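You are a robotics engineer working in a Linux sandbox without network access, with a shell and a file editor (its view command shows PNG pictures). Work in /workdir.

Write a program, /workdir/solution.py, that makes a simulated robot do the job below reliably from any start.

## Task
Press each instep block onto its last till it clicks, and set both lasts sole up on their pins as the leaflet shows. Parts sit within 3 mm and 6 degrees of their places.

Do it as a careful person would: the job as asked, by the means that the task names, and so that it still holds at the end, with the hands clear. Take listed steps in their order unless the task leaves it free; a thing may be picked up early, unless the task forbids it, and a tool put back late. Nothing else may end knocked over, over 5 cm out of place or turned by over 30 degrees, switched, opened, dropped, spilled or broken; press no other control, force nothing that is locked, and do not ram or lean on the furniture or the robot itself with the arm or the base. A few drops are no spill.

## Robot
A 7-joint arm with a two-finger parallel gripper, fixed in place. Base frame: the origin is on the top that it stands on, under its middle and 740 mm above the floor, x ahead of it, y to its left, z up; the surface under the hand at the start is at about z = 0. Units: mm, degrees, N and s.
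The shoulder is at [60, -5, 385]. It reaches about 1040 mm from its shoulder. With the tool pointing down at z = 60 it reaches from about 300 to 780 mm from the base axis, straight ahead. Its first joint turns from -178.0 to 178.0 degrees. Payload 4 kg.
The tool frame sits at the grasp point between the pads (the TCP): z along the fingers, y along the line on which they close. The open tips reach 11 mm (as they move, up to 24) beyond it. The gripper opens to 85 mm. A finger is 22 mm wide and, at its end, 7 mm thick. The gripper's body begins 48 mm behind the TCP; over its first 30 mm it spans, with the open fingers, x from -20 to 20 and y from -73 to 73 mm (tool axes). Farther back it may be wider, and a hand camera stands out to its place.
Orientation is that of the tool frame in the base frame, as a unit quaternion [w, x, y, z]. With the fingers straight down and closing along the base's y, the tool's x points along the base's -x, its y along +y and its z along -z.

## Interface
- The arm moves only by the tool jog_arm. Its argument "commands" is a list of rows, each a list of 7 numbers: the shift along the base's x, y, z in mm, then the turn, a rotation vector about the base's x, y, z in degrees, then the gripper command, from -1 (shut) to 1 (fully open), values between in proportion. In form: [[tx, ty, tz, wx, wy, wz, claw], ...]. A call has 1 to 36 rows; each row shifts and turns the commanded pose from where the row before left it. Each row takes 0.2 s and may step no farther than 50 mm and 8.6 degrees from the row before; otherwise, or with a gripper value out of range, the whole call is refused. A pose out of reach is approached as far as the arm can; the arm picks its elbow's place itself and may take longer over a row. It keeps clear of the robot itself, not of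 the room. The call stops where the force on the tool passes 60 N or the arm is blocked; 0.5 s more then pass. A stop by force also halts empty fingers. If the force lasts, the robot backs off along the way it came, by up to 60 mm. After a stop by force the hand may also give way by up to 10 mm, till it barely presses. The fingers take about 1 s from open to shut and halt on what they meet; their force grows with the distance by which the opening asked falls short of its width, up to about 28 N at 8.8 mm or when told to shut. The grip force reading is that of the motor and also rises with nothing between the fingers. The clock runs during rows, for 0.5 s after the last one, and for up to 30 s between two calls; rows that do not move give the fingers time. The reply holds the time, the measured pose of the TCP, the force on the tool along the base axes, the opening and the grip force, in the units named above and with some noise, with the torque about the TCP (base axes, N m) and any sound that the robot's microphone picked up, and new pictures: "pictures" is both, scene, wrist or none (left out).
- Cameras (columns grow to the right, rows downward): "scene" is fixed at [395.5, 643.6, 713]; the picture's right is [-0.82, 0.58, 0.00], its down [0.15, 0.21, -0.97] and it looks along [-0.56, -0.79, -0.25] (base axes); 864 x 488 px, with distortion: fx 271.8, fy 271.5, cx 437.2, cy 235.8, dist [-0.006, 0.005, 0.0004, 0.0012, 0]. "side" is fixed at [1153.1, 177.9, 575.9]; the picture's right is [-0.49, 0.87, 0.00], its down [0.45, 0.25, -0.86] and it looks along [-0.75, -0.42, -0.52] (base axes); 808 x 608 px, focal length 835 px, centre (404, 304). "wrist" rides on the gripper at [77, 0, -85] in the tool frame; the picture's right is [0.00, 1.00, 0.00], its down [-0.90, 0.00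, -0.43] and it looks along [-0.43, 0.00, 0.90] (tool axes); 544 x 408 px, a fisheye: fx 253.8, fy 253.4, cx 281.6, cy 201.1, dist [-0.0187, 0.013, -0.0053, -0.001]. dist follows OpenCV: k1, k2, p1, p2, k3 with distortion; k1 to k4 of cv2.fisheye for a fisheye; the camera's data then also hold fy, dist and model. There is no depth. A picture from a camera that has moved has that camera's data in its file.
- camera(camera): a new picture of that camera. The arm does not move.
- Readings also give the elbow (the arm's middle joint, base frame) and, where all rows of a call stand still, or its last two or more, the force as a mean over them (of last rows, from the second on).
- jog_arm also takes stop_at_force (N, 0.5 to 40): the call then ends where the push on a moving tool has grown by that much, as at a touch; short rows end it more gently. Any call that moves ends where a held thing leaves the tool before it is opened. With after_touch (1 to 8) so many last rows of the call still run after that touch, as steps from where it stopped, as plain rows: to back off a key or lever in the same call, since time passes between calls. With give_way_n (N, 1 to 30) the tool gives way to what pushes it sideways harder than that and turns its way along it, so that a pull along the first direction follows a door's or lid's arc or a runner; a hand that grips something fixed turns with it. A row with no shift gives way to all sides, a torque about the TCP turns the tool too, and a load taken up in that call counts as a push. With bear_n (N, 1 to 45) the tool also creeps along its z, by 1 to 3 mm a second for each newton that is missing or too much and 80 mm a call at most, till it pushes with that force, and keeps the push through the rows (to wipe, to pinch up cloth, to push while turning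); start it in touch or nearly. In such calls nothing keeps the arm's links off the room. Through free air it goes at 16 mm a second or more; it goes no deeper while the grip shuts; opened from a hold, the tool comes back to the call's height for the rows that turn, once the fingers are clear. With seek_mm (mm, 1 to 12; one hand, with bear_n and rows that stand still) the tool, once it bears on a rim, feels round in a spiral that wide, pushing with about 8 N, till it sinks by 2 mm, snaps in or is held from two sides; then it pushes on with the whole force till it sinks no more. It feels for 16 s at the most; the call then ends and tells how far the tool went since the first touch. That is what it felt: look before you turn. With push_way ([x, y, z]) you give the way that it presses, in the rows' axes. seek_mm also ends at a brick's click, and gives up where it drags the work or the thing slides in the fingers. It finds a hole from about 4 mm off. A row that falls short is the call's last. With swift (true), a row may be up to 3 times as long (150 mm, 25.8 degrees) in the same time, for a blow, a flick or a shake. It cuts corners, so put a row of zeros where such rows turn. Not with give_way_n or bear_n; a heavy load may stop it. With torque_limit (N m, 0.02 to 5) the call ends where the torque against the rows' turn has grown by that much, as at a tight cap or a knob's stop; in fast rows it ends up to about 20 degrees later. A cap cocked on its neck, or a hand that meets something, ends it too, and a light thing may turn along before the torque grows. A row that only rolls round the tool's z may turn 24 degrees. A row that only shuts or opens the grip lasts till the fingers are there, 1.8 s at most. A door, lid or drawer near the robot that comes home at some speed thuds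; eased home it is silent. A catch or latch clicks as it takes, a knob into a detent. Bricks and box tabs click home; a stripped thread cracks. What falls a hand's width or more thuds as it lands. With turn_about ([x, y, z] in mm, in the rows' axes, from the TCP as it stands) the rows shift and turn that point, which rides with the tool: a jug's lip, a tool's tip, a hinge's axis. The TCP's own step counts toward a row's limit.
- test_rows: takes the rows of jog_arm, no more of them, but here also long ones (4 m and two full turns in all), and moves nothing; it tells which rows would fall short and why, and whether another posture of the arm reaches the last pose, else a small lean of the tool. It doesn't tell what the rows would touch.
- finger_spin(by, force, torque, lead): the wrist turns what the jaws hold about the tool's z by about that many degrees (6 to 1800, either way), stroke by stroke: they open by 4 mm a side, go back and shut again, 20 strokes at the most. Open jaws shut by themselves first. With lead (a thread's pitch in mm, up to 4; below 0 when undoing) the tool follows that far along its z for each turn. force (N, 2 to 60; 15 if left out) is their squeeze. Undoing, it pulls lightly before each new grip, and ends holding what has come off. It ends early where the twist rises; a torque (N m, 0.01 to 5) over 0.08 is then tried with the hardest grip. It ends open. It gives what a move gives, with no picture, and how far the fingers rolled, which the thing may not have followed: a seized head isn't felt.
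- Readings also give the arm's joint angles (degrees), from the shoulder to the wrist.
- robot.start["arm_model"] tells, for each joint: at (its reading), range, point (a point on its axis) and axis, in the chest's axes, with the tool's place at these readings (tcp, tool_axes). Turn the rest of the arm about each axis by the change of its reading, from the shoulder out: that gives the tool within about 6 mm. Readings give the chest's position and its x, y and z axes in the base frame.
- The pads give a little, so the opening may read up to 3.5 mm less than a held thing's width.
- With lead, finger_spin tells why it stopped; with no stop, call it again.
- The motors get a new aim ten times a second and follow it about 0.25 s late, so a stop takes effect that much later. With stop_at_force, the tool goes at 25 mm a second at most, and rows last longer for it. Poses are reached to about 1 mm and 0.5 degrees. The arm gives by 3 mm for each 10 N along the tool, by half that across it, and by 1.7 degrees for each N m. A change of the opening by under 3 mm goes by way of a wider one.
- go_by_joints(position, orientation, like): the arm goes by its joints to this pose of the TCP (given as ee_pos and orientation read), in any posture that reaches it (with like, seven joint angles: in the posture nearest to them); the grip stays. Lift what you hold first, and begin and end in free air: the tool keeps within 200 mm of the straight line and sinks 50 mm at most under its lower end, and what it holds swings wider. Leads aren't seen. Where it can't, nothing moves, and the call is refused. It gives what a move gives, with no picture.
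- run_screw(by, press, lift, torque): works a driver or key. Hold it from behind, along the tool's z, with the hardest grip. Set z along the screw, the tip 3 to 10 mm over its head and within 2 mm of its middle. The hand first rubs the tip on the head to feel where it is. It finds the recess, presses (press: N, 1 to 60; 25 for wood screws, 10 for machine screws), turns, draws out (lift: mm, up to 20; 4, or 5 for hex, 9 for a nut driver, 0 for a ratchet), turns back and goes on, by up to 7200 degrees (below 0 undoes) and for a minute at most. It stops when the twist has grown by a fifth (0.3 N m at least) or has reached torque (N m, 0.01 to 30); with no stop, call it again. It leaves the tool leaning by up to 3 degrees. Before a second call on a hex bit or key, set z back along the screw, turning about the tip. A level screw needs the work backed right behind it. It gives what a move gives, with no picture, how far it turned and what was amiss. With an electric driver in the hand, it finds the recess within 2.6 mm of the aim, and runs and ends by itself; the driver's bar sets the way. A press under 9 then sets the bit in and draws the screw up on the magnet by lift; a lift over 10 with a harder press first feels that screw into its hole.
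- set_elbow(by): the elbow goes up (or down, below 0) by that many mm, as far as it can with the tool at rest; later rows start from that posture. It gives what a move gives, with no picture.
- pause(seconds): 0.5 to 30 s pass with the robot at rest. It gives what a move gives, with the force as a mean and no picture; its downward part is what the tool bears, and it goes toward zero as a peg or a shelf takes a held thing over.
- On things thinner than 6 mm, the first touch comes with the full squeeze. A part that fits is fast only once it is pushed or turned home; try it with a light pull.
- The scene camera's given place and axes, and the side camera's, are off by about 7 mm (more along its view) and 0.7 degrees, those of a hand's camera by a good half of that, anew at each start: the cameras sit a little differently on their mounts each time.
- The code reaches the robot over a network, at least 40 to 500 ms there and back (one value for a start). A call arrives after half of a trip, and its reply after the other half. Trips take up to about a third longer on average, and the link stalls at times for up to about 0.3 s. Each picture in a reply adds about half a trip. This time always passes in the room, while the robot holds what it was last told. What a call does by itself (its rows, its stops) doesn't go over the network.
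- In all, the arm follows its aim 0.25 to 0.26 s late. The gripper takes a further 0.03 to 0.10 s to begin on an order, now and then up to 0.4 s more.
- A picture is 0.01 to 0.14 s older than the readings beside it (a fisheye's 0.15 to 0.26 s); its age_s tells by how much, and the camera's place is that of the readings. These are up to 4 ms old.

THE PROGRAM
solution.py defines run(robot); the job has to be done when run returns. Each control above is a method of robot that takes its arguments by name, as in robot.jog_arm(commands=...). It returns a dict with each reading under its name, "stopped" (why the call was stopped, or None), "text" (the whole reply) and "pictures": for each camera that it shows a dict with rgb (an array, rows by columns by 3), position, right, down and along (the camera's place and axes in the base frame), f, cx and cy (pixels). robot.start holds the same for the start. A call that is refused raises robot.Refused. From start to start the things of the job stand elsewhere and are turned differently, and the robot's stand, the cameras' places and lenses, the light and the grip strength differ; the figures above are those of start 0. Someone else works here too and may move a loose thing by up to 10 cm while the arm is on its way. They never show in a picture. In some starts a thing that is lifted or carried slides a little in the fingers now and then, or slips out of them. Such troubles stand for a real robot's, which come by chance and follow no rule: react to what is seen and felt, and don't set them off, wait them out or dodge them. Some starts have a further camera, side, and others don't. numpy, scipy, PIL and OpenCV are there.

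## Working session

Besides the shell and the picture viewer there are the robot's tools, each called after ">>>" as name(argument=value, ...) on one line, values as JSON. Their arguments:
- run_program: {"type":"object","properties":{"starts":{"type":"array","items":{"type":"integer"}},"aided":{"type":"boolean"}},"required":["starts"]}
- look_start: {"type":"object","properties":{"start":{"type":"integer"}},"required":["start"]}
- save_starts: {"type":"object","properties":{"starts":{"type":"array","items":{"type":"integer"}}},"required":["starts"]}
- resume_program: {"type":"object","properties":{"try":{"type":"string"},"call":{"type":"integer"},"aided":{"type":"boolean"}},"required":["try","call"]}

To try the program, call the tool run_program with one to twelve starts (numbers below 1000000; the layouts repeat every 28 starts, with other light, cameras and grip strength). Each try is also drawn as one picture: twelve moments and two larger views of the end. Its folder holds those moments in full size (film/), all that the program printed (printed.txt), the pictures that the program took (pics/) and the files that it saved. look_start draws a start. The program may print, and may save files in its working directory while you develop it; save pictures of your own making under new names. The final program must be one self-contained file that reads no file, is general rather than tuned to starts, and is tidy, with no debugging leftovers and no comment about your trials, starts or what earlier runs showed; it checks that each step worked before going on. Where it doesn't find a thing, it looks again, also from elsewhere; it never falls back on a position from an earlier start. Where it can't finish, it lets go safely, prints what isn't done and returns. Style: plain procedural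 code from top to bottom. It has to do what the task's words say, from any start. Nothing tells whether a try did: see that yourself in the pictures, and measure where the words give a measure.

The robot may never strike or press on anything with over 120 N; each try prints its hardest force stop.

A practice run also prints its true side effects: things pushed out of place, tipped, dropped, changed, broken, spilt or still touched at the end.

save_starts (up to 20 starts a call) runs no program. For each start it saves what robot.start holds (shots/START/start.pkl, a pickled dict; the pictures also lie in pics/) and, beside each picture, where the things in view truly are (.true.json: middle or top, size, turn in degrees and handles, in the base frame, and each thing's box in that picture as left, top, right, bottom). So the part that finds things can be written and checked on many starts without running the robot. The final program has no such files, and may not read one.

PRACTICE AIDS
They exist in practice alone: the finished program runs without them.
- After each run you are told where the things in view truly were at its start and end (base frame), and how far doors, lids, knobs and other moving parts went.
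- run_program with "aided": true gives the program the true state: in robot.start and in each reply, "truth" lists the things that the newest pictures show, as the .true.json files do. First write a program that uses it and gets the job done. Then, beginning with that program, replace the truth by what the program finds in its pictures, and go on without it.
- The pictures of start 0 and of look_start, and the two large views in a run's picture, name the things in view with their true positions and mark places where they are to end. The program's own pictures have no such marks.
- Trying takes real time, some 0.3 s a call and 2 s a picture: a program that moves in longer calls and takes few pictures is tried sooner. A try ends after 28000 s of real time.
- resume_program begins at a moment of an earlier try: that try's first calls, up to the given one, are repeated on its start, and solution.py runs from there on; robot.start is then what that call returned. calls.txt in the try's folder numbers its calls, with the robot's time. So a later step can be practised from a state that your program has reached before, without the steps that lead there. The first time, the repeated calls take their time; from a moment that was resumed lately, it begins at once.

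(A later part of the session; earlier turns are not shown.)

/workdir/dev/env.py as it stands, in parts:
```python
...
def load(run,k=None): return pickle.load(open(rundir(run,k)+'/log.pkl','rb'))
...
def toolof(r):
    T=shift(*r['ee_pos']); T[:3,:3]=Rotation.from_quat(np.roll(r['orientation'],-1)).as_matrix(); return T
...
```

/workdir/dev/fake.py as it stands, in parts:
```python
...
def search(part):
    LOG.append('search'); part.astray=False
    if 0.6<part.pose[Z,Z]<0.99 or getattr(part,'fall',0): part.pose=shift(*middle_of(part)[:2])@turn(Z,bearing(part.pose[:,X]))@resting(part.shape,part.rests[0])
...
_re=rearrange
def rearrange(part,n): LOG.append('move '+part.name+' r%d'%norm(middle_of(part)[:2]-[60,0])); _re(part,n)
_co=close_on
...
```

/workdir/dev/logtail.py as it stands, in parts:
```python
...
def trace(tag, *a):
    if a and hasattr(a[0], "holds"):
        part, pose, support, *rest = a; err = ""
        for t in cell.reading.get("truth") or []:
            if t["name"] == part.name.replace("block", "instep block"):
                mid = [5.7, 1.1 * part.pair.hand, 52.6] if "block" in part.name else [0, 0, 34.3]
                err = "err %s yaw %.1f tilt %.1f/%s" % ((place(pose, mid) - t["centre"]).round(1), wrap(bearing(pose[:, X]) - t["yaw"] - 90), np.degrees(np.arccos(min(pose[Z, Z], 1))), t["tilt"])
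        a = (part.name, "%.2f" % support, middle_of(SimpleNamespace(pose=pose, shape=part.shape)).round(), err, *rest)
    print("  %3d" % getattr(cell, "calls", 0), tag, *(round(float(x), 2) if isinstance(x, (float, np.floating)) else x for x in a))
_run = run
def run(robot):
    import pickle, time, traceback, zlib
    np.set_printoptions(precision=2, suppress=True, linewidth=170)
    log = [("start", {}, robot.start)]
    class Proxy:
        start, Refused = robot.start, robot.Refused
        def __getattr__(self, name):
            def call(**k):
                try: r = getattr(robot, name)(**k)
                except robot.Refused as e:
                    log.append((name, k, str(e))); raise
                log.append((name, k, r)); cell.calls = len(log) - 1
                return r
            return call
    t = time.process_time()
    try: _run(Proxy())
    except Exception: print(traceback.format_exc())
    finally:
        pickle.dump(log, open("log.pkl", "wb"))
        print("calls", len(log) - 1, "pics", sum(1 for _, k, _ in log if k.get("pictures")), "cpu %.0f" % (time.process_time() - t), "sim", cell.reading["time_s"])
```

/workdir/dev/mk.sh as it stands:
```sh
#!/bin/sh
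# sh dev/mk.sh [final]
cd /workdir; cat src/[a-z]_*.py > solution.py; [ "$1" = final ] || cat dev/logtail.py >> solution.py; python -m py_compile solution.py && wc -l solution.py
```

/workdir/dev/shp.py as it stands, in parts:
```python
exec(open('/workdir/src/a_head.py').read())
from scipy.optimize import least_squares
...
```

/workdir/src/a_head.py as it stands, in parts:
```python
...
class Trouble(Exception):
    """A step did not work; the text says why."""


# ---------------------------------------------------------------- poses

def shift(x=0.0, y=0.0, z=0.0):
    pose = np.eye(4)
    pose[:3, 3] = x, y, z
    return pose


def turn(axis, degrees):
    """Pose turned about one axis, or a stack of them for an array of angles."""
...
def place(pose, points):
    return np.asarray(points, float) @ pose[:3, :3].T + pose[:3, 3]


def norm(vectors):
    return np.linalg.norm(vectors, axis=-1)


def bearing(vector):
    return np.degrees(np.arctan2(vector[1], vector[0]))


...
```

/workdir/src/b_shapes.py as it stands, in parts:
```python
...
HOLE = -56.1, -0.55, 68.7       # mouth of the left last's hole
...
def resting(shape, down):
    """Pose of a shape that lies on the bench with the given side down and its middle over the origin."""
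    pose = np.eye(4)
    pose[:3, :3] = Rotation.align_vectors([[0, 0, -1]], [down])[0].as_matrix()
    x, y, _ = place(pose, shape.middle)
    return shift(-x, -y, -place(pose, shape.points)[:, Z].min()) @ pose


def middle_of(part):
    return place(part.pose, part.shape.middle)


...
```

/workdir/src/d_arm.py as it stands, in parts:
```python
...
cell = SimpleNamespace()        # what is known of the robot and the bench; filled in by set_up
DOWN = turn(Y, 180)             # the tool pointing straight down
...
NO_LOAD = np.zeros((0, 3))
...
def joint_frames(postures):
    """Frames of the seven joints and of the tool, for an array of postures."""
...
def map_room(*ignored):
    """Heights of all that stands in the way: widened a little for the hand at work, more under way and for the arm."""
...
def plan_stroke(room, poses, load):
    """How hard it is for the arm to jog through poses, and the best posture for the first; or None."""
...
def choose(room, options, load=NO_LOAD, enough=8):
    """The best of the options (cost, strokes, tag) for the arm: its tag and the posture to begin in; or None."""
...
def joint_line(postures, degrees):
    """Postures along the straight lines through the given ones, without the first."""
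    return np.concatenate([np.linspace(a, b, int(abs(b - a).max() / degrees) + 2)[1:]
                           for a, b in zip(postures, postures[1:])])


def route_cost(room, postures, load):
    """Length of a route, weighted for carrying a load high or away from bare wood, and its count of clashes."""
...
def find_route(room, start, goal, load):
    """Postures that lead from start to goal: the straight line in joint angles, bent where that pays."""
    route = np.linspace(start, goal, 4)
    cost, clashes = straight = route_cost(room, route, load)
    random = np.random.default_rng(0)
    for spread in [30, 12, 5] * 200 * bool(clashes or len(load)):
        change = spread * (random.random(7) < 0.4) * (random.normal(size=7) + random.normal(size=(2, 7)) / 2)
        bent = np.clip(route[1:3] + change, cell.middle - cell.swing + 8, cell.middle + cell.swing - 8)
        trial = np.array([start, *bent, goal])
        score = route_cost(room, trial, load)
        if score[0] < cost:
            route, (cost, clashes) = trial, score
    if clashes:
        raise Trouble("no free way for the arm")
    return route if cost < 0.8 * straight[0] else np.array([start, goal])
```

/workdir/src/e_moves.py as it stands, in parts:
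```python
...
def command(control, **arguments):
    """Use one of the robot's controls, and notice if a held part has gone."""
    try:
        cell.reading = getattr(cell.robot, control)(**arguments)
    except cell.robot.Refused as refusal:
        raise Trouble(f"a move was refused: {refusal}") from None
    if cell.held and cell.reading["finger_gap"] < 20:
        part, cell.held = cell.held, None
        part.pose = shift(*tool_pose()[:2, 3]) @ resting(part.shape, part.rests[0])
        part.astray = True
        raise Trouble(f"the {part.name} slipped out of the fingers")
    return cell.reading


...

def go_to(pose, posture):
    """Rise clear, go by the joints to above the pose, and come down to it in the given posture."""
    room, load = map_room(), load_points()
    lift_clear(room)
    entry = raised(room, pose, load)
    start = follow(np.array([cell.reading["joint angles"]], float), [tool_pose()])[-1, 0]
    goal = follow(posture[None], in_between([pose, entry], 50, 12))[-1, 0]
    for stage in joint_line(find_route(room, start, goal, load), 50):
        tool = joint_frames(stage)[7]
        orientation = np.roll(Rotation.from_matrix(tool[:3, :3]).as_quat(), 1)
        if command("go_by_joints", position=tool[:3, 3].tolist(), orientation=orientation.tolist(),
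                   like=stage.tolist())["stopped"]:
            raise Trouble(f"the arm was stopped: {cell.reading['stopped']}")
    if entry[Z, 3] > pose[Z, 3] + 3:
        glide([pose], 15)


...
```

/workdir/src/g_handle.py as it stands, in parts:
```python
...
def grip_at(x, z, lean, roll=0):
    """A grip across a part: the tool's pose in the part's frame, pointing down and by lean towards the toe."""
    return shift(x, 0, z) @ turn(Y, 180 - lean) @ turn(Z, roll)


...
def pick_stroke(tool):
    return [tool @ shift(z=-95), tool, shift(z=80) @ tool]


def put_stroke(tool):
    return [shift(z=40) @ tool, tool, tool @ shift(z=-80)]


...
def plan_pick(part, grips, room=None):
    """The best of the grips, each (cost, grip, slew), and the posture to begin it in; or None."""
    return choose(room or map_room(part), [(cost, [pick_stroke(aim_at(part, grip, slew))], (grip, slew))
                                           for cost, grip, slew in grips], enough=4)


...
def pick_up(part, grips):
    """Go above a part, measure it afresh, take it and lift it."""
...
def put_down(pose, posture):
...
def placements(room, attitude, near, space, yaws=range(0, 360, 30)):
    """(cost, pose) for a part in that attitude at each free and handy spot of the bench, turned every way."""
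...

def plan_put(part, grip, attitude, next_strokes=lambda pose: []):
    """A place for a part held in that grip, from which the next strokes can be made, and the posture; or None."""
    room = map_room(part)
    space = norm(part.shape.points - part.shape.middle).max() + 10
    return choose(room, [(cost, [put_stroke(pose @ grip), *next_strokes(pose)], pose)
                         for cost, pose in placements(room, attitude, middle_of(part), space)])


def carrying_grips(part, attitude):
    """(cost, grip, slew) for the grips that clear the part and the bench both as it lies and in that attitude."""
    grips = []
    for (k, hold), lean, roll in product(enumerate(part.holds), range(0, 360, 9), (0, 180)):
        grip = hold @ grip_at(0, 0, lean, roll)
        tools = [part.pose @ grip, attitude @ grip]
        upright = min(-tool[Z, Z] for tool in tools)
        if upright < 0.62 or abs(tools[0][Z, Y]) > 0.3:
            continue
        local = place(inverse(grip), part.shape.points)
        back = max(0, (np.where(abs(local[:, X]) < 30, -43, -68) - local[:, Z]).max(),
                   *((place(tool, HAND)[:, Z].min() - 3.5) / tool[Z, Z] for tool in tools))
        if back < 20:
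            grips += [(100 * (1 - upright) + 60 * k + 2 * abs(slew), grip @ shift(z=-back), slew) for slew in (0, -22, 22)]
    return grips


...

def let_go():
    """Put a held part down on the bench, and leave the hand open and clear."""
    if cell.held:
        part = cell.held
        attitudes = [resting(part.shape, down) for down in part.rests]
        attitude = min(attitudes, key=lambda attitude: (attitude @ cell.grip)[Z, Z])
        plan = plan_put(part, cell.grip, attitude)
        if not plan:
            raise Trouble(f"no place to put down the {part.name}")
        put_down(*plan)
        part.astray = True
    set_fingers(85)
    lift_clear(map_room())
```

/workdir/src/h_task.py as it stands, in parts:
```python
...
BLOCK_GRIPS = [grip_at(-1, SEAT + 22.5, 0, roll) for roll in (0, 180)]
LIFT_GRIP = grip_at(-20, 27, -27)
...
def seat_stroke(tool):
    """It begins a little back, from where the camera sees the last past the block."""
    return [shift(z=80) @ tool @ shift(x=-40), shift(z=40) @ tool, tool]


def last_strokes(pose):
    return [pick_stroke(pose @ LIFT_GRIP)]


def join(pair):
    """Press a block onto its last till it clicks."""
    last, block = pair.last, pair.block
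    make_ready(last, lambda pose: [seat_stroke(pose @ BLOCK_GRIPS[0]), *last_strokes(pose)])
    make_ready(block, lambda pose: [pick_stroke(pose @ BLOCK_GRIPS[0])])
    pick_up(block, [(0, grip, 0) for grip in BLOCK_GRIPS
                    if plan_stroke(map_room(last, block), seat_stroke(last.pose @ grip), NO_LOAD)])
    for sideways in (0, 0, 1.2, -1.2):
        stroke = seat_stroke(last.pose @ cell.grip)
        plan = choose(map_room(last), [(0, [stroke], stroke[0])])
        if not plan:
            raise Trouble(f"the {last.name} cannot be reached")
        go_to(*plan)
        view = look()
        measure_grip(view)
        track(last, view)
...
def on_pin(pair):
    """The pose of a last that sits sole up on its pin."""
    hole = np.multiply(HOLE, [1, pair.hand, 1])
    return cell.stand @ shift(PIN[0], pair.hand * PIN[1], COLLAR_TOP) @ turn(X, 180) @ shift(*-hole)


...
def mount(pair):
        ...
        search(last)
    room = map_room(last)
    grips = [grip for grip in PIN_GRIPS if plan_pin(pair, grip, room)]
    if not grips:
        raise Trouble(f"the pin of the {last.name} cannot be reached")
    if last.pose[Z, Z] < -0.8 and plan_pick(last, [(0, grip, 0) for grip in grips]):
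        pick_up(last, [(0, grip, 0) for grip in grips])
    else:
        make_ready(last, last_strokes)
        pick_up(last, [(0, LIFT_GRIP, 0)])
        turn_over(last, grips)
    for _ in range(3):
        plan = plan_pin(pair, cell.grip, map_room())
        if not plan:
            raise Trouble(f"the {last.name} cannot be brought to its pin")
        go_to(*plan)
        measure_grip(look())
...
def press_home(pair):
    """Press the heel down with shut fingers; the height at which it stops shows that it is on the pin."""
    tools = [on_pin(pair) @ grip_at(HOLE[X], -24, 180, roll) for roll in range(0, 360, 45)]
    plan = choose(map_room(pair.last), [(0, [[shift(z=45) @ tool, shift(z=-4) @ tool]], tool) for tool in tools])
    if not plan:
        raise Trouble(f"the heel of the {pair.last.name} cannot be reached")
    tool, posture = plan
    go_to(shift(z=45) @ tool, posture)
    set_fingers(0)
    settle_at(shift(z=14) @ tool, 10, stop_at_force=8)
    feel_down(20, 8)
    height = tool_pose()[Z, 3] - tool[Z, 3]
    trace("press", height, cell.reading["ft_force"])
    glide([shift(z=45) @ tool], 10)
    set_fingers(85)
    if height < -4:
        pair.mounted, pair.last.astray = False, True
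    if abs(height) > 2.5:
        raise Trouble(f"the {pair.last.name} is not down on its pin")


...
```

```bash
cd /workdir && python - <<'E'
import re
def sub(path,old,new):
    s=open(path).read(); assert s.count(old)==1,(path,old,s.count(old)); open(path,'w').write(s.replace(old,new))
sub('src/d_arm.py','''    route = np.linspace(start, goal, 4)
    cost, clashes = straight = route_cost(room, route, load)
    random''','''    route = np.linspace(start, goal, 4)
    straight = route_cost(room, route, load)
    lifted = [np.array([start, start - back, goal - back, goal]) for back in np.outer([12, 25, 40, 60], np.eye(7)[1])]
    route = min([route, *lifted], key=lambda route: route_cost(room, route, load)) if straight[1] else route
    cost, clashes = route_cost(room, route, load)
    random''')
sub('src/d_arm.py',"[30, 12, 5] * 200 * bool(clashes or len(load))","[30, 12, 5] * 150 * bool(straight[1] or len(load))")
sub('src/e_moves.py','''def go_to(pose, posture):''','''def swing_to(start, goal):
    """Go by the joints from one posture to another; a move that the robot refuses is made in two halves."""
    tool = joint_frames(goal)[7]
    orientation = np.roll(Rotation.from_matrix(tool[:3, :3]).as_quat(), 1)
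    try:
        command("go_by_joints", position=tool[:3, 3].tolist(), orientation=orientation.tolist(), like=goal.tolist())
    except Refusal:
        if abs(goal - start).max() < 8:
            raise
        swing_to(start, (start + goal) / 2)
        swing_to((start + goal) / 2, goal)
    if cell.reading["stopped"]:
        raise Trouble(f"the arm was stopped: {cell.reading['stopped']}")


def go_to(pose, posture):''')
sub('src/e_moves.py','''    for stage in joint_line(find_route(room, start, goal, load), 50):
        tool = joint_frames(stage)[7]
        orientation = np.roll(Rotation.from_matrix(tool[:3, :3]).as_quat(), 1)
        if command("go_by_joints", position=tool[:3, 3].tolist(), orientation=orientation.tolist(),
                   like=stage.tolist())["stopped"]:
            raise Trouble(f"the arm was stopped: {cell.reading['stopped']}")
''','''    stages = [start, *joint_line(find_route(room, start, goal, load), 50)]
    for first, second in zip(stages, stages[1:]):
        swing_to(first, second)
''')
sub('src/e_moves.py','raise Trouble(f"a move was refused','raise Refusal(f"a move was refused')
sub('src/a_head.py','''says why."""
''','''says why."""


class Refusal(Trouble):
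    """The robot refused a move, and nothing moved."""
''')
# alternatives in make_ready
s=open('src/g_handle.py').read()
i=s.index("def plan_put("); j=s.index("def carrying_grips")
s=s[:i]+'''def any_way(pose):
    return [[]]


def plan_put(part, grip, attitude, ways_for=any_way):
    """A place for a part held in that grip, from which the work can go on, and the posture; or None."""
    room = map_room(part)
    space = norm(part.shape.points - part.shape.middle).max() + 10
    return choose(room, [(cost, [put_stroke(pose @ grip), *strokes], pose)
                         for cost, pose in placements(room, attitude, middle_of(part), space)
                         for strokes in ways_for(pose)])


'''+s[j:]
i=s.index("def rearrange("); j=s.index("def let_go")
s=s[:i]+'''def rearrange(part, ways_for):
    """Move a part to a handier place; one that lies on its side or back is turned till it drops upright."""
    down = -part.pose[Z, :3]
    for tilt in (0, 25, 45, 62):
        attitude = resting(part.shape, turn(Z, bearing(down))[:3, :3] @ turn(Y, -tilt)[:3, :3] @ [0, 0, -1])
        pick = plan_pick(part, carrying_grips(part, attitude))
        put = pick and plan_put(part, pick[0][0], attitude, any_way if tilt else ways_for)
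        if put:
            pick_up(part, [(0, *pick[0])])
            put_down(*put)
            return
    raise Trouble(f"the {part.name} cannot be moved to a better place")


def make_ready(part, ways_for):
    """See that a part is found and stands upright where the arm can work on it.

    ways_for gives, for a pose of the part, the lists of strokes of which the arm must manage one.
    """
    for _ in range(4):
        if part.astray:
            search(part)
        if part.pose[Z, Z] > 0.99 and choose(map_room(part), [(0, way, None) for way in ways_for(part.pose)]):
            return
        rearrange(part, ways_for)
    raise Trouble(f"the {part.name} could not be stood upright within reach")


'''+s[j:]
open('src/g_handle.py','w').write(s)
sub('src/h_task.py','''def last_strokes(pose):
    return [pick_stroke(pose @ LIFT_GRIP)]


''','')
sub('src/h_task.py','''    make_ready(last, lambda pose: [seat_stroke(pose @ BLOCK_GRIPS[0]), *last_strokes(pose)])
    make_ready(block, lambda pose: [pick_stroke(pose @ BLOCK_GRIPS[0])])
    pick_up(block, [(0, grip, 0) for grip in BLOCK_GRIPS
                    if plan_stroke(map_room(last, block), seat_stroke(last.pose @ grip), NO_LOAD)])
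''','''    make_ready(last, lambda pose: [[seat_stroke(pose @ grip), pick_stroke(pose @ LIFT_GRIP)] for grip in BLOCK_GRIPS])
    grips = [grip for grip in BLOCK_GRIPS if plan_stroke(map_room(last), seat_stroke(last.pose @ grip), NO_LOAD)]
    make_ready(block, lambda pose: [[pick_stroke(pose @ grip)] for grip in grips])
    pick_up(block, [(0, grip, 0) for grip in grips])
''')
sub('src/h_task.py',"make_ready(last, last_strokes)","make_ready(last, lambda pose: [[pick_stroke(pose @ LIFT_GRIP)]])")
sub('src/h_task.py','''    tools = [on_pin(pair) @ grip_at(HOLE[X], -24, 180, roll) for roll in range(0, 360, 45)]
    plan = choose(map_room(pair.last), [(0, [[shift(z=45) @ tool, shift(z=-4) @ tool]], tool) for tool in tools])
''','''    heel, options = place(on_pin(pair), [HOLE[X], 0, 0]), []
    for yaw, lean in product(range(0, 360, 30), (0, -15, 15, -30, 30)):
        tool = shift(*heel) @ turn(Z, yaw) @ DOWN @ turn(Y, lean) @ shift(11 * np.sign(lean), 0, -24)
        options.append((3 * abs(lean), [[shift(z=45) @ tool, shift(z=-4) @ tool]], tool))
    plan = choose(map_room(pair.last), options)
''')
E
python - <<'E'
exec(open('/workdir/dev/env.py').read())
for lean in (-30,30):
    t=DOWN @ turn(Y, lean) @ shift(11 * np.sign(lean), 0, -24); print(place(t,[[11,0,24],[-11,0,24]]))
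E
(OMP_NUM_THREADS=1 python dev/fake.py 5 20 1 2 10 22 14 > /tmp/a.txt 2>&1 &  OMP_NUM_THREADS=1 python dev/fake.py 0 3 4 6 7 8 9 > /tmp/b.txt 2>&1; wait); cat /tmp/a.txt /tmp/b.txt
```

```text
[[ 0.    0.    0.  ]
 [19.05  0.   11.  ]]
[[-19.05   0.    11.  ]
 [  0.     0.     0.  ]]
5 ['move yellow block r241', 'move right last r275', '-153', '-153'] calls 140 gj 55 top 173 carry 3511 off 0 margin 8  31s
20 ['move left last r332', 'move yellow block r730', 'move right last r689', 'move blue block r274', '-153', '-153'] calls 161 gj 56 top 260 carry 3970 off 0 margin 8  33s
1 ['move yellow block r263', '-153', '-153'] calls 118 gj 43 top 260 carry 3026 off 0 margin 8  18s
2 ['move yellow block r226', '-153', '-153'] calls 115 gj 40 top 275 carry 3441 off 0 margin 10  17s
10 ['move left last r654', 'move yellow block r252', 'move right last r256', '-153', '-153'] calls 159 gj 64 top 290 carry 4110 off 0 margin 8  26s
22 ['-153', '-153'] calls 112 gj 46 top 268 carry 3667 off 0 margin 9  17s
join: the left last cannot be moved to a better place
14 ['move left last r697', 'move blue block r780', 'move left last r697', '-153', '-153'] calls 137 gj 51 top 204 carry 3986 off 0 margin 12  55s
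0 ['-153', '-153'] calls 108 gj 42 top 182 carry 2219 off 0 margin 19  21s
3 ['move left last r760', 'move yellow block r271', '-153', '-153'] calls 143 gj 57 top 173 carry 3358 off 0 margin 8  28s
4 ['move left last r326', '-153', '-153'] calls 121 gj 45 top 186 carry 2369 off 0 margin 17  19s
6 ['move left last r801', '-153', '-153'] calls 122 gj 46 top 289 carry 2920 off 0 margin 7  18s
7 ['move right last r368', 'move blue block r798', '-153', '-153'] calls 139 gj 53 top 216 carry 3020 off 0 margin 8  21s
8 ['move right last r269', 'move blue block r804', '-153', '-153'] calls 137 gj 52 top 173 carry 2742 off 0 margin 16  23s
9 ['-153', '-153'] calls 104 gj 38 top 173 carry 1908 off 0 margin 9  15s
```

```bash
cd /workdir && python - <<'E'
def sub(path,old,new):
    s=open(path).read(); assert s.count(old)==1,(path,old,s.count(old)); open(path,'w').write(s.replace(old,new))
sub('dev/logtail.py','''for x in a))
''','''for x in a), file=TRACE)
TRACE = None
''')
sub('dev/logtail.py','''    log = [("start"''','''    global TRACE, print
    import builtins
    TRACE = open("trace.txt", "w")
    def print(*a, file=None):
        builtins.print(*a, file=TRACE)
        if file is None: builtins.print(*a)
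    log = [("start"''')
sub('dev/logtail.py','''cell.reading["time_s"])
''','''cell.reading["time_s"])
        TRACE.close()
''')
sub('dev/logtail.py','''cell.calls = len(log) - 1
''','''cell.calls = len(log) - 1
                if r["stopped"] or "heard" in r["text"]: trace("--", name, r["stopped"], [l for l in r["text"].splitlines() if l.startswith("heard")], r["finger_gap"])
''')
E
sh dev/mk.sh
```

```text
1436 solution.py
```

>>> run_program(starts=[1,2,3,4,5,6], aided=true)

```text
start 1: the program ran to its end; ended at 451 s after 179 calls; force stops 0; side effects: none; picture: runs/025_start1/film.png
truly, at the start (base frame, mm): left last middle [525.0, 200.0, 34.0], turned 69.0 degrees; right last middle [333.0, -152.0, 34.0], turned -62.0 degrees; yellow instep block middle [168.0, -240.0, 16.0], turned -115.0 degrees; blue instep block middle [511.0, 19.0, 16.0], turned 137.0 degrees; last leaflet middle [555.0, -192.0, 133.0], turned -134.0 degrees
truly, at the end (base frame, mm): left last middle [444.0, 72.0, 87.0], turned 45.0 degrees; right last middle [333.0, -152.0, 34.0], turned -62.0 degrees; yellow instep block middle [447.0, 67.0, 68.0], turned 45.0 degrees; blue instep block middle [581.0, 36.0, 4.0], turned 126.0 degrees; last leaflet middle [555.0, -192.0, 133.0], turned -134.0 degrees
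join: the blue block slipped out of the fingers
join: the blue block cannot be moved to a better place
join: the blue block cannot be moved to a better place
join: the blue block cannot be moved to a better place
join: the blue block cannot be moved to a better place
join: the blue block cannot be moved to a better place
join: the blue block cannot be moved to a better place
join: the blue block cannot be moved to a better place
mount: the left last slipped out of the fingers
Not done: the blue block is not on the right last.
Not done: the right last does not sit true on its pin.
calls 179 pics 23 cpu 31 sim 450.8

start 2: the program ran to its end; ended at 465 s after 204 calls; force stops 0; side effects: none; picture: runs/025_start2/film.png
truly, at the start (base frame, mm): left last middle [520.0, 57.0, 34.0], turned -130.0 degrees; right last middle [264.0, -285.0, 34.0], turned -50.0 degrees; yellow instep block middle [42.0, -226.0, 16.0], turned 6.0 degrees; blue instep block middle [539.0, 247.0, 16.0], turned -111.0 degrees; last leaflet middle [562.0, -251.0, 133.0], turned -134.0 degrees; sealed talc tin middle [849.0, 7.0, 60.0], turned -123.0 degrees
truly, at the end (base frame, mm): left last middle [520.0, 57.0, 34.0], turned -130.0 degrees; right last middle [324.0, -118.0, 87.0], turned 45.0 degrees; yellow instep block middle [185.0, -214.0, 4.0], turned -5.0 degrees; blue instep block middle [329.0, -121.0, 68.0], turned 45.0 degrees; last leaflet middle [562.0, -251.0, 133.0], turned -134.0 degrees
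join: the yellow block slipped out of the fingers
join: the hand was stopped: stopped in row 4: the force on the tool changed by as much as was asked; the commanded pose now lies on the row's line, as far along as the tool got
let_go: the blue block slipped out of the fingers
join: the yellow block cannot be moved to a better place
join: the yellow block cannot be moved to a better place
join: the yellow block cannot be moved to a better place
join: the yellow block cannot be moved to a better place
join: the yellow block cannot be moved to a better place
join: the yellow block cannot be moved to a better place
join: the yellow block cannot be moved to a better place
Not done: the yellow block is not on the left last.
Not done: the left last does not sit true on its pin.
calls 204 pics 26 cpu 39 sim 465.0

start 3: the program ran to its end; ended at 511 s after 226 calls; force stops 0; side effects: none; picture: runs/025_start3/film.png
truly, at the start (base frame, mm): left last middle [717.0, -383.0, 34.0], turned 87.0 degrees; right last middle [213.0, -330.0, 34.0], turned -51.0 degrees; yellow instep block middle [4.0, -266.0, 16.0], turned 141.0 degrees; blue instep block middle [721.0, -175.0, 16.0], turned -40.0 degrees
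truly, at the end (base frame, mm): left last middle [416.0, -263.0, 87.0], turned 1.0 degrees; right last middle [213.0, -330.0, 34.0], turned -51.0 degrees; yellow instep block middle [415.0, -268.0, 68.0], turned 1.0 degrees; blue instep block middle [526.0, -330.0, 4.0], turned 146.0 degrees; last leaflet middle [355.0, -534.0, 133.0], turned 180.0 degrees
join: the left last slipped out of the fingers
join: the blue block slipped out of the fingers
join: the left last slipped out of the fingers
join: the blue block cannot be moved to a better place
join: the blue block cannot be moved to a better place
join: the blue block cannot be moved to a better place
join: the blue block cannot be moved to a better place
join: the blue block cannot be moved to a better place
join: the blue block cannot be moved to a better place
join: the blue block cannot be moved to a better place
Not done: the blue block is not on the right last.
Not done: the right last does not sit true on its pin.
calls 226 pics 28 cpu 40 sim 510.7

start 4: the program ran to its end; ended at 1803 s after 775 calls; force stops 0; side effects: none; picture: runs/025_start4/film.png
truly, at the start (base frame, mm): left last middle [353.0, 145.0, 34.0], turned 168.0 degrees; right last middle [689.0, -185.0, 34.0], turned 127.0 degrees; yellow instep block middle [694.0, -330.0, 16.0], turned -170.0 degrees; blue instep block middle [473.0, 54.0, 16.0], turned -75.0 degrees
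truly, at the end (base frame, mm): left last middle [301.0, 105.0, 27.0], turned 120.0 degrees; right last middle [542.0, -100.0, 87.0], turned 135.0 degrees; yellow instep block middle [302.0, 124.0, 22.0], turned 120.0 degrees; blue instep block middle [545.0, -95.0, 68.0], turned 135.0 degrees; last leaflet middle [693.0, 134.0, 133.0], turned -45.0 degrees
join: the blue block slipped out of the fingers
mount: the left last slipped out of the fingers
mount: the left last slipped out of the fingers
mount: the right last slipped out of the fingers
mount: the left last slipped out of the fingers
mount: the right last slipped out of the fingers
mount: the left last slipped out of the fingers
mount: the left last slipped out of the fingers
mount: the left last slipped out of the fingers
mount: the left last could not be stood upright within reach
mount: the left last slipped out of the fingers
Not done: the left last does not sit true on its pin.
calls 775 pics 91 cpu 125 sim 1802.4

start 5: the program ran to its end; ended at 550 s after 231 calls; force stops 0; side effects: none; picture: runs/025_start5/film.png
truly, at the start (base frame, mm): left last middle [484.0, 244.0, 34.0], turned -65.0 degrees; right last middle [305.0, -126.0, 34.0], turned 71.0 degrees; yellow instep block middle [8.0, -236.0, 16.0], turned -63.0 degrees; blue instep block middle [542.0, 142.0, 16.0], turned 55.0 degrees; last leaflet middle [558.0, -197.0, 133.0], turned -135.0 degrees; sealed talc tin middle [849.0, 78.0, 60.0], turned -123.0 degrees
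truly, at the end (base frame, mm): left last middle [408.0, 37.0, 87.0], turned 45.0 degrees; right last middle [324.0, -47.0, 87.0], turned 45.0 degrees; yellow instep block middle [411.0, 32.0, 68.0], turned 45.0 degrees; blue instep block middle [329.0, -50.0, 68.0], turned 45.0 degrees; last leaflet middle [558.0, -197.0, 133.0], turned -135.0 degrees
join: the right last is no longer where it was
calls 231 pics 29 cpu 43 sim 549.9

start 6: the program ran to its end; ended at 517 s after 204 calls; force stops 0; side effects: none; picture: runs/025_start6/film.png
truly, at the start (base frame, mm): left last middle [793.0, -322.0, 34.0], turned -114.0 degrees; right last middle [241.0, -358.0, 34.0], turned -147.0 degrees; yellow instep block middle [102.0, -281.0, 16.0], turned 119.0 degrees; blue instep block middle [397.0, -362.0, 16.0], turned -116.0 degrees; last leaflet middle [414.0, -576.0, 133.0], turned 178.0 degrees
truly, at the end (base frame, mm): left last middle [515.0, -313.0, 87.0], turned 0.0 degrees; right last middle [396.0, -313.0, 87.0], turned 0.0 degrees; yellow instep block middle [513.0, -318.0, 68.0], turned 0.0 degrees; blue instep block middle [397.0, -318.0, 68.0], turned 0.0 degrees; last leaflet middle [414.0, -576.0, 133.0], turned 178.0 degrees
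calls 204 pics 24 cpu 34 sim 517.0
```

```bash
cd /workdir; grep -v cand runs/025_start1/trace.txt | cut -c1-200 | awk '!s[$0]++'; echo; grep -v cand runs/025_start4/trace.txt | cut -c1-170 | head -90
```

```text
    0 STEP survey
   26 STEP join yellow
   31 track yellow block 1.00 [ 168. -240.   16.] err [ 0.5  0.1 -0.2] yaw -0.3 tilt 0.0/0
   37 gap 46.0
   40 grip yellow block 0.86 [ 199. -385.   56.] err [0.2 0.8 0. ] yaw -0.6 tilt 1.1/0 [ 1.23  0.64 -0.14  0.28  0.94  0.66] 1
   42 -- jog_arm stopped in row 6: the force on the tool changed by as much as was asked; the commanded pose now lies on the row's line, as far along as the tool got [] 46.0
   42 touch 0.07
   47 track yellow block 0.95 [ 200. -385.   16.] err [ 0.6  0.2 -0.2] yaw -0.4 tilt 0.0/0
   51 gap 48.1
   57 grip yellow block 0.86 [483. 216. 131.] err [-0.3 -0.2 -0.4] yaw -0.6 tilt 1.7/2 [-0.03  0.34  1.7   1.79  0.21 -0.4 ] 1
   57 track left last 0.95 [525. 200.  35.] err [ 0.1 -0.2  0.3] yaw -0.0 tilt 0.0/0
   62 -- jog_arm None ['heard: snap'] 47.2
   62 seat True -0.7 [-3.5, -0.1, 8.5]
   65 track left last 0.87 [525. 199.  35.] err [-0.3 -0.4  0.3] yaw 0.2 tilt 0.0/0
   65 STEP join blue
   69 track blue block 1.00 [512.  19.  16.] err [ 1.   0.5 -0.2] yaw 0.0 tilt 0.0/0
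   74 gap 48.2
   78 -- go_by_joints the held thing left the tool; the commanded pose is now the measured one [] 0.0
join: the blue block slipped out of the fingers
   78 STEP let_go
   79 STEP join blue
join: the blue block cannot be moved to a better place
   86 STEP let_go
   87 STEP join blue
   87 STEP let_go
   88 STEP join blue
   88 STEP let_go
   89 STEP join blue
   89 STEP let_go
   90 STEP join blue
   90 STEP let_go
   91 STEP join blue
   91 STEP let_go
   92 STEP join blue
   92 STEP let_go
   93 STEP mount yellow
  100 track left last 0.85 [525. 199.  35.] err [-0.4 -0.4  0.3] yaw 0.3 tilt 0.0/0
  106 gap 56.8
  112 -- go_by_joints the held thing left the tool; the commanded pose is now the measured one [] 0.0
mount: the left last slipped out of the fingers
  112 STEP let_go
  114 STEP mount yellow
  125 track left last 0.89 [432. 395.  24.] err [-0.5  0.1  1.2] yaw 179.9 tilt 155.8/156
  129 gap 58.6
  137 grip left last 0.85 [449.  69. 137.] err [ 0.4 -0.1  0. ] yaw -179.9 tilt 178.1/178 [-8.94  0.84 -1.83  0.09  2.11  1.12] 1
  142 -- jog_arm stopped in row 19: the force on the tool changed by as much as was asked; the commanded pose now lies on the row's line, as far along as the tool got [] 55.5
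  142 pin 2.45 [-1.8, 0.7, -2.6] [-0.04, -0.02, 0.02]
  148 -- jog_arm stopped in row 11: the force on the tool changed by as much as was asked; the commanded pose now lies on the row's line, as far along as the tool got [] 0.1
  148 press 0.98 [0.1, 0.6, 1.8]
  150 STEP check yellow
  153 check left last 0.82 [450.  78.  89.] err [ 1.  -0.3  3.6] yaw 179.3 tilt 177.5/176 7.21 [ 8.28  3.51 -0.37  1.95  1.59  7.2 ]
  173 -- jog_arm stopped in row 10: the force on the tool changed by as much as was asked; the commanded pose now lies on the row's line, as far along as the tool got [] 0.0
  173 press 0.78 [-0.4, -0.4, 0.9]
  179 check left last 0.79 [444.  72.  89.] err [-0.4 -0.   2.5] yaw 179.9 tilt 176.5/176 -0.13 [ 2.22 -2.58 -0.45  2.53  2.36 -0.14]
Not done: the blue block is not on the right last.
Not done: the right last does not sit true on its pin.
calls 179 pics 23 cpu 31 sim 450.8

    0 STEP survey
   26 STEP join yellow
   30 track left last 0.91 [353. 145.  35.] err [-0.2 -0.2  0.3] yaw -0.5 tilt 0.0/0
   36 gap 58.3
   40 grip left last 0.75 [289. 244.  76.] err [0.2 0.8 0.2] yaw -0.4 tilt 0.7/1 [ 0.55  1.02 -0.95 -0.29 -0.23  0.31] 1
   44 -- jog_arm stopped in row 6: the force on the tool changed by as much as was asked; the commanded pose now lies on the row's line, as far along as the tool got [] 5
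   44 touch 0.25
   54 track yellow block 0.93 [ 694. -331.   16.] err [ 0.1 -0.6 -0.2] yaw 0.3 tilt 0.0/0
   60 gap 48.1
   66 grip yellow block 0.81 [335. 246. 133.] err [-0.5  1.   0.6] yaw 0.3 tilt 2.0/2 [ 0.93 -0.1   0.29  1.79  0.25 -0.14] 1
   66 track left last 0.93 [290. 245.  35.] err [0.4 0.3 0.3] yaw 0.2 tilt 0.0/0
   72 -- jog_arm stopped in row 9: the force on the tool changed by as much as was asked; the commanded pose now lies on the row's line, as far along as the tool got ['he
   72 seat True 0.2 [0.1, -0.8, 0.7]
   75 track left last 0.81 [289. 245.  35.] err [ 0.2 -0.3  0.3] yaw 0.0 tilt 0.0/0
   75 STEP join blue
   80 track blue block 0.98 [473.  53.  16.] err [-0.4 -1.  -0.2] yaw -0.1 tilt 0.0/0
   84 gap 47.9
   85 -- jog_arm stopped in row 9: the held thing left the tool; the commanded pose is now the measured one [] 0.0
join: the blue block slipped out of the fingers
   85 STEP let_go
   86 STEP join blue
   99 track blue block 0.95 [476.  58.  16.] err [-0.4 -0.6 -0.2] yaw 0.5 tilt 0.0/0
  105 gap 47.9
  109 grip blue block 0.74 [ 652. -212.  132.] err [ 0.4 -0.1  0. ] yaw 0.5 tilt 1.6/2 [ 0.69 -0.74  0.59 -1.46  0.33 -0.07] 9
  109 track right last 0.96 [ 689. -185.   35.] err [ 0.  -0.1  0.3] yaw -0.1 tilt 0.0/0
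  117 -- jog_arm None ['heard: snap'] 47.6
  117 seat True -0.0 [-2.1, 0.6, 5.9]
  120 track right last 0.86 [ 689. -185.   35.] err [-0.3  0.1  0.3] yaw -0.2 tilt 0.0/0
  120 STEP mount yellow
  127 track left last 0.86 [289. 245.  35.] err [0.  0.  0.3] yaw 0.1 tilt 0.0/0
  132 gap 57.3
  139 grip left last 0.53 [290. 290. 130.] err [1.2 0.4 0.6] yaw -158.3 tilt 90.5/90 [0.02 0.47 0.4  0.13 0.7  0.01] 9
  144 -- jog_arm stopped in row 4: the force on the tool changed by as much as was asked; the commanded pose now lies on the row's line, as far along as the tool got [] 5
  144 touch 2.18
  151 gap 60.0
  156 -- go_by_joints the held thing left the tool; the commanded pose is now the measured one ['heard: thud'] 0.1
mount: the left last slipped out of the fingers
  156 STEP let_go
  157 STEP mount yellow
  168 track left last 0.72 [501.  66.  24.] err [-1.8  1.  -1.9] yaw -176.5 tilt 107.0/105
  174 gap 69.3
  181 -- go_by_joints the held thing left the tool; the commanded pose is now the measured one [] 0.1
mount: the left last slipped out of the fingers
  181 STEP let_go
  183 STEP mount blue
  190 track right last 0.89 [ 689. -185.   35.] err [-0.6 -0.1  0.3] yaw -0.1 tilt 0.0/0
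  196 gap 57.0
  203 grip right last 0.52 [ 515. -342.  129.] err [-0.1 -1.5  1. ] yaw 33.6 tilt 89.7/90 [ 0.81 -1.81  1.56 -0.32 -0.33 -0.39] 9
  208 -- jog_arm stopped in row 6: the force on the tool changed by as much as was asked; the commanded pose now lies on the row's line, as far along as the tool got [] 5
  208 touch 1.59
  215 gap 58.7
  220 -- go_by_joints the held thing left the tool; the commanded pose is now the measured one [] 0.0
mount: the right last slipped out of the fingers
  220 STEP let_go
  221 STEP mount yellow
  233 track left last 0.81 [296. 153.  27.] err [0.  0.2 0.1] yaw 169.0 tilt 104.4/104
  239 gap 68.7
  249 grip left last 0.78 [288. 291.  84.] err [ 0.9 -0.2  0.5] yaw -0.9 tilt 44.1/45 [ 0.69 -1.41 -0.02 -0.88 -0.32 -2.2 ] 1
  254 -- jog_arm stopped in row 6: the force on the tool changed by as much as was asked; the commanded pose now lies on the row's line, as far along as the tool got [] 6
  254 touch 0.01
  268 track left last 0.82 [255. 337.  26.] err [-0.9  0.1 -0.8] yaw 168.7 tilt 100.2/104
  274 gap 69.7
  279 grip left last 0.78 [289. 289.  84.] err [-0.9  0.6 -0.4] yaw 1.1 tilt 45.6/46 [-2.12 -0.16  0.47  0.32  0.07 -1.54] 9
  284 -- jog_arm stopped in row 6: the force on the tool changed by as much as was asked; the commanded pose now lies on the row's line, as far along as the tool got [] 6
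  284 touch -0.76
  300 track left last 0.92 [319. 243.  27.] err [-0.4 -0.2 -0.2] yaw 169.2 tilt 100.9/104
  306 gap 69.1
  316 grip left last 0.80 [290. 290.  85.] err [-0.7  0.1 -0.5] yaw 1.1 tilt 45.5/46 [-0.49  0.34  0.5   0.38  0.03 -1.49] 1
  320 -- jog_arm stopped in row 7: the force on the tool changed by as much as was asked; the commanded pose now lies on the row's line, as far along as the tool got [] 6
  320 touch -0.38
  338 track left last 0.91 [313. 249.  27.] err [-0.5  0.3 -0.2] yaw 169.0 tilt 101.4/104
  344 gap 69.3
  350 -- go_by_joints the held thing left the tool; the commanded pose is now the measured one [] 0.0
mount: the left last slipped out of the fingers
  350 STEP let_go
  352 STEP mount blue
  369 track right last 0.87 [ 432. -334.   35.] err [ 0.3 -0.2  0.3] yaw -0.1 tilt 0.0/0
  375 gap 56.6
  376 -- jog_arm stopped in row 10: the held thing left the tool; the commanded pose is now the measured one [] 0.0
mount: the right last slipped out of the fingers
  376 STEP let_go
  378 STEP mount yellow
  392 track left last 0.89 [316. 261.  26.] err [ 0.4 -0.6 -0.7] yaw 168.8 tilt 101.5/104
  395 gap 69.0
  399 grip left last 0.74 [288. 291.  86.] err [-0.9  0.2 -0.2] yaw 2.0 tilt 45.4/46 [-1.4   0.94  0.2   0.48 -0.03  1.12] 9
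  404 -- jog_arm stopped in row 6: the force on the tool changed by as much as was asked; the commanded pose now lies on the row's line, as far along as the tool got [] 6
  404 touch -0.0
  420 track left last 0.94 [292. 263.  27.] err [-0.3  0.1 -0. ] yaw 169.7 tilt 101.7/104
  426 gap 69.2
  430 -- go_by_joints the held thing left the tool; the commanded pose is now the measured one [] 0.0
```

View /workdir/runs/025_start1/film.png

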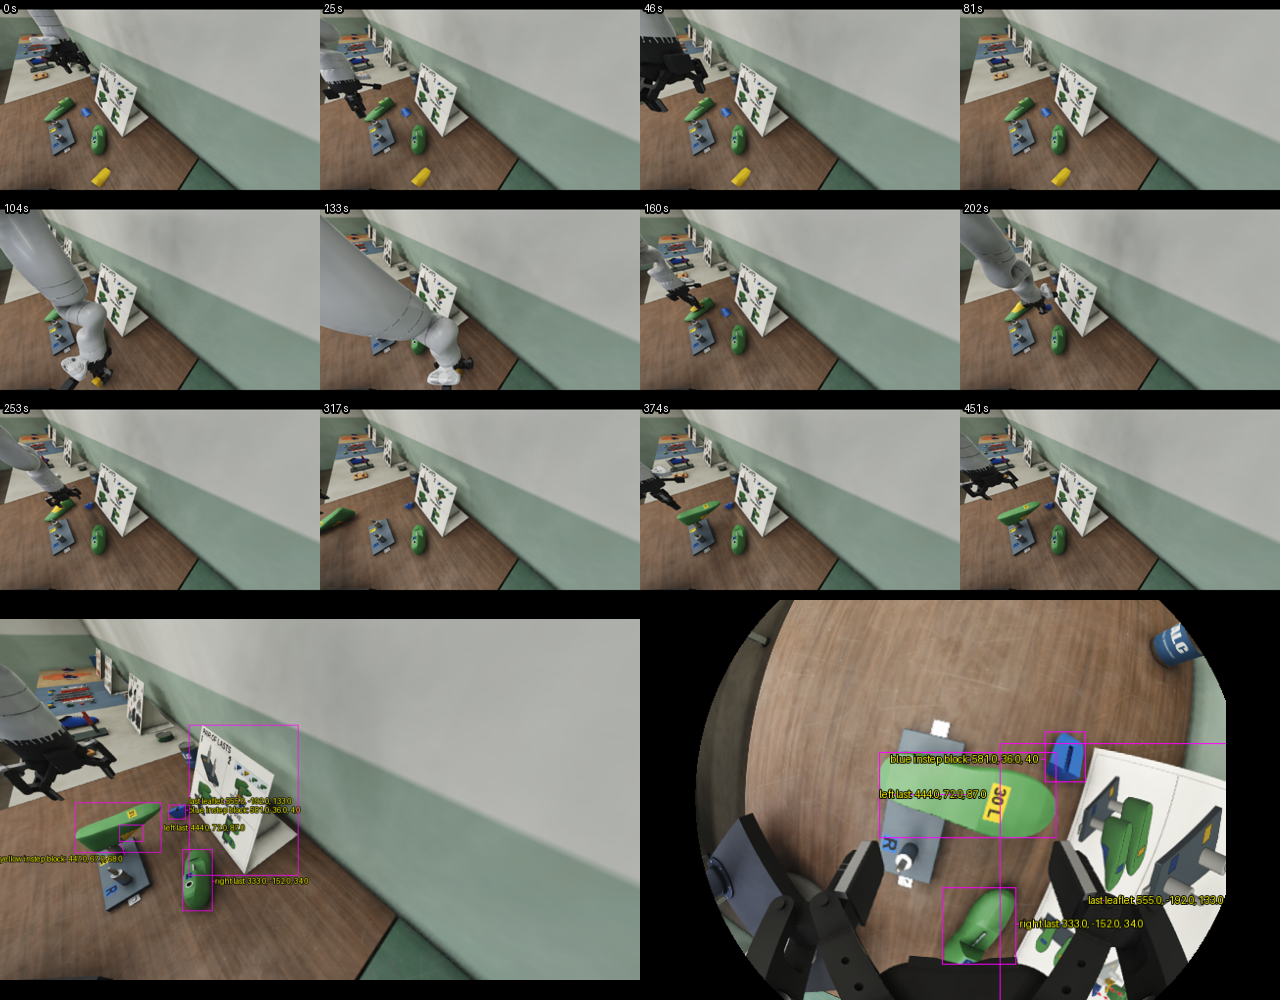

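```bash
cd /workdir && cat > dev/slips.py <<'E'
exec(open('/workdir/dev/env.py').read())
for d in sorted(sum((glob.glob(f'/workdir/runs/{int(a):03d}_start*') for a in sys.argv[1:]),[])):
    log=pickle.load(open(d+'/log.pkl','rb')); held=None; out=[]; prev=log[0][2]
    for i,(n,k,r) in enumerate(log):
        if isinstance(r,str): continue
        g=r['finger_gap']; T=toolof(r)
        if held is None and 35<g<73 and r['grasp_force']>10: held=(i,r['time_s'],T,g,r['grasp_force'])
        elif held and (g<20 or r['grasp_force']<5):
            tilt=np.degrees(np.arccos(np.clip(T[2,:3]@held[2][2,:3],-1,1)))
            out.append(('SLIP' if g<20 else 'ok')+' c%d gap %.0f F%.0f %.0fs'%(i,held[3],held[4],r['time_s']-held[1])+(' %s z %.0f tilt %.0f'%(n,T[2,3],tilt) if g<20 else '')); held=None
    print(d[-12:],' | '.join(out))
E
python dev/slips.py 21 25; grep -v cand runs/025_start2/trace.txt | cut -c1-170 | sed -n 1,45p;  grep -B3 -A3 "no longer" runs/025_start5/trace.txt | cut -c1-170
```

```text
s/021_start0 ok c50 gap 48 F28 33s | ok c75 gap 48 F27 32s | ok c96 gap 57 F27 23s | ok c122 gap 57 F28 27s | ok c139 gap 58 F28 29s | ok c178 gap 57 F27 25s | ok c196 gap 59 F27 28s
s/025_start1 ok c43 gap 46 F38 15s | ok c63 gap 48 F37 28s | SLIP c78 gap 48 F37 13s go_by_joints z 130 tilt 28 | SLIP c112 gap 57 F37 16s go_by_joints z 98 tilt 80 | ok c143 gap 59 F37 33s | ok c165 gap 55 F38 9s
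s/025_start2 ok c48 gap 48 F38 15s | SLIP c62 gap 48 F38 16s go_by_joints z 117 tilt 19 | SLIP c87 gap 48 F38 32s go_by_joints z 141 tilt 8 | ok c124 gap 47 F37 18s | ok c148 gap 48 F38 26s | ok c175 gap 57 F38 27s | ok c191 gap 59 F38 28s
s/025_start3 SLIP c44 gap 57 F34 3s jog_arm z 106 tilt 0 | ok c57 gap 48 F34 6s | ok c84 gap 57 F34 11s | ok c122 gap 58 F34 20s | ok c143 gap 46 F34 19s | ok c168 gap 48 F34 29s | ok c201 gap 57 F34 24s | ok c217 gap 59 F34 27s
s/025_start4 ok c45 gap 58 F31 20s | ok c73 gap 48 F32 28s | SLIP c85 gap 48 F32 2s jog_arm z 91 tilt 0 | ok c118 gap 48 F31 26s | ok c145 gap 57 F31 29s | SLIP c156 gap 60 F30 14s go_by_joints z 173 tilt 90 | SLIP c181 gap 69 F31 18s go_by_joints z 92 tilt 62 | ok c209 gap 57 F31 29s | SLIP c220 gap 59 F31 13s go_by_joints z 173 tilt 90 | ok c255 gap 69 F31 37s | ok c285 gap 70 F32 25s | ok c321 gap 69 F32 37s | SLIP c350 gap 69 F31 18s go_by_joints z 104 tilt 28 | SLIP c376 gap 57 F32 2s jog_arm z 105 tilt 0 | ok c405 gap 69 F32 20s | SLIP c430 gap 69 F32 12s go_by_joints z 106 tilt 17 | ok c459 gap 57 F31 24s | ok c477 gap 59 F32 29s | ok c515 gap 56 F31 26s | SLIP c523 gap 59 F32 6s go_by_joints z 110 tilt 31 | SLIP c549 gap 58 F32 9s go_by_joints z 100 tilt 33 | ok c579 gap 69 F32 27s | ok c610 gap 69 F32 24s | ok c637 gap 69 F32 21s | ok c673 gap 69 F32 36s | ok c709 gap 70 F32 34s | ok c746 gap 70 F31 35s | ok c770 gap 70 F31 6s
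s/025_start5 ok c52 gap 48 F25 22s | ok c75 gap 48 F26 31s | ok c104 gap 57 F25 21s | ok c131 gap 48 F25 30s | ok c161 gap 57 F26 32s | ok c175 gap 58 F26 26s | ok c201 gap 57 F26 25s | ok c218 gap 58 F25 29s
s/025_start6 ok c52 gap 58 F24 36s | ok c78 gap 48 F24 33s | ok c100 gap 48 F24 19s | ok c126 gap 57 F23 29s | ok c143 gap 58 F24 28s | ok c177 gap 57 F24 28s | ok c192 gap 59 F23 27s
    0 STEP survey
   28 STEP join yellow
   34 track yellow block 1.00 [  42. -226.   16.] err [-0.1 -0.1 -0.2] yaw -0.5 tilt 0.0/0
   40 gap 47.9
   43 grip yellow block 0.96 [  21. -339.   56.] err [-0.3 -0.2 -0. ] yaw -0.7 tilt 1.2/0 [-0.61  0.94  0.53  0.26  1.34 -0.55] 1
   47 -- jog_arm stopped in row 6: the force on the tool changed by as much as was asked; the commanded pose now lies on the row's line, as far along as the tool got [] 4
   47 touch -0.1
   52 track yellow block 1.00 [  19. -340.   16.] err [-0.6 -0.6 -0.2] yaw -0.2 tilt 0.0/0
   57 gap 47.9
   62 -- go_by_joints the held thing left the tool; the commanded pose is now the measured one [] 0.1
join: the yellow block slipped out of the fingers
   62 STEP let_go
   63 STEP join blue
   68 track blue block 1.00 [538. 248.  16.] err [-1.1  0.5 -0.2] yaw 0.4 tilt 0.0/0
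   72 gap 48.2
   79 grip blue block 0.89 [ 239. -307.  132.] err [-0.  -0.2 -0. ] yaw -0.1 tilt 0.7/0 [-0.86 -0.69  0.52 -0.02  0.64  0.44] 1
   79 track right last 0.98 [ 264. -286.   35.] err [-0.2 -1.2  0.3] yaw 0.4 tilt 0.0/0
   84 -- jog_arm stopped in row 4: the force on the tool changed by as much as was asked; the commanded pose now lies on the row's line, as far along as the tool got [] 4
join: the hand was stopped: stopped in row 4: the force on the tool changed by as much as was asked; the commanded pose now lies on the row's line, as far along as the to
   84 STEP let_go
   87 -- go_by_joints the held thing left the tool; the commanded pose is now the measured one ['heard: thud'] 0.0
let_go: the blue block slipped out of the fingers
   87 STEP let_go
   88 STEP join yellow
join: the yellow block cannot be moved to a better place
   94 STEP let_go
   95 STEP join blue
  108 track blue block 0.93 [466. -31.  16.] err [ 0.1 -0.5 -0.2] yaw -0.3 tilt 0.0/0
  114 gap 47.0
  119 grip blue block 0.82 [514. 291.  55.] err [ 0.   0.1 -0.8] yaw 0.3 tilt 0.7/0 [-1.12 -1.17  0.43 -0.48 -0.08  0.37] 1
  123 -- jog_arm stopped in row 6: the force on the tool changed by as much as was asked; the commanded pose now lies on the row's line, as far along as the tool got [] 4
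  123 touch -0.52
  128 track blue block 0.90 [515. 289.  16.] err [-0.3 -0.6 -0.2] yaw -0.2 tilt 0.0/0
  134 gap 47.9
  138 grip blue block 0.72 [ 300. -256.  131.] err [-0.2  0.3 -0.6] yaw -0.3 tilt 1.8/1 [-0.98 -0.62  1.98 -1.81  0.54  0.61] 9
  138 track right last 0.95 [ 265. -285.   35.] err [ 0.4 -0.2  0.3] yaw 0.4 tilt 0.0/0
  147 -- jog_arm stopped in row 9: the force on the tool changed by as much as was asked; the commanded pose now lies on the row's line, as far along as the tool got ['he
  147 seat True -0.98 [0.2, 0.8, 1.2]
  150 track right last 0.91 [ 264. -285.   35.] err [-0.3  1.   0.3] yaw 0.3 tilt 0.0/0
  150 STEP join yellow
join: the yellow block cannot be moved to a better place
  150 STEP let_go
  151 STEP join yellow
join: the yellow block cannot be moved to a better place
  151 STEP let_go
   77 track left last 0.82 [484. 245.  35.] err [0.9 0.4 0.3] yaw 0.4 tilt 0.0/0
   77 STEP join blue
   81 track right last 0.04 [ 300. -134.   35.] err [62.5  6.   0.3] yaw 4.4 tilt 0.0/0
join: the right last is no longer where it was
   81 STEP let_go
   82 STEP join blue
   87 cand right last 0.95 [ 238. -141.   35.] err [ 0.  -0.7  0.3] yaw -0.2 tilt 0.0/0
```

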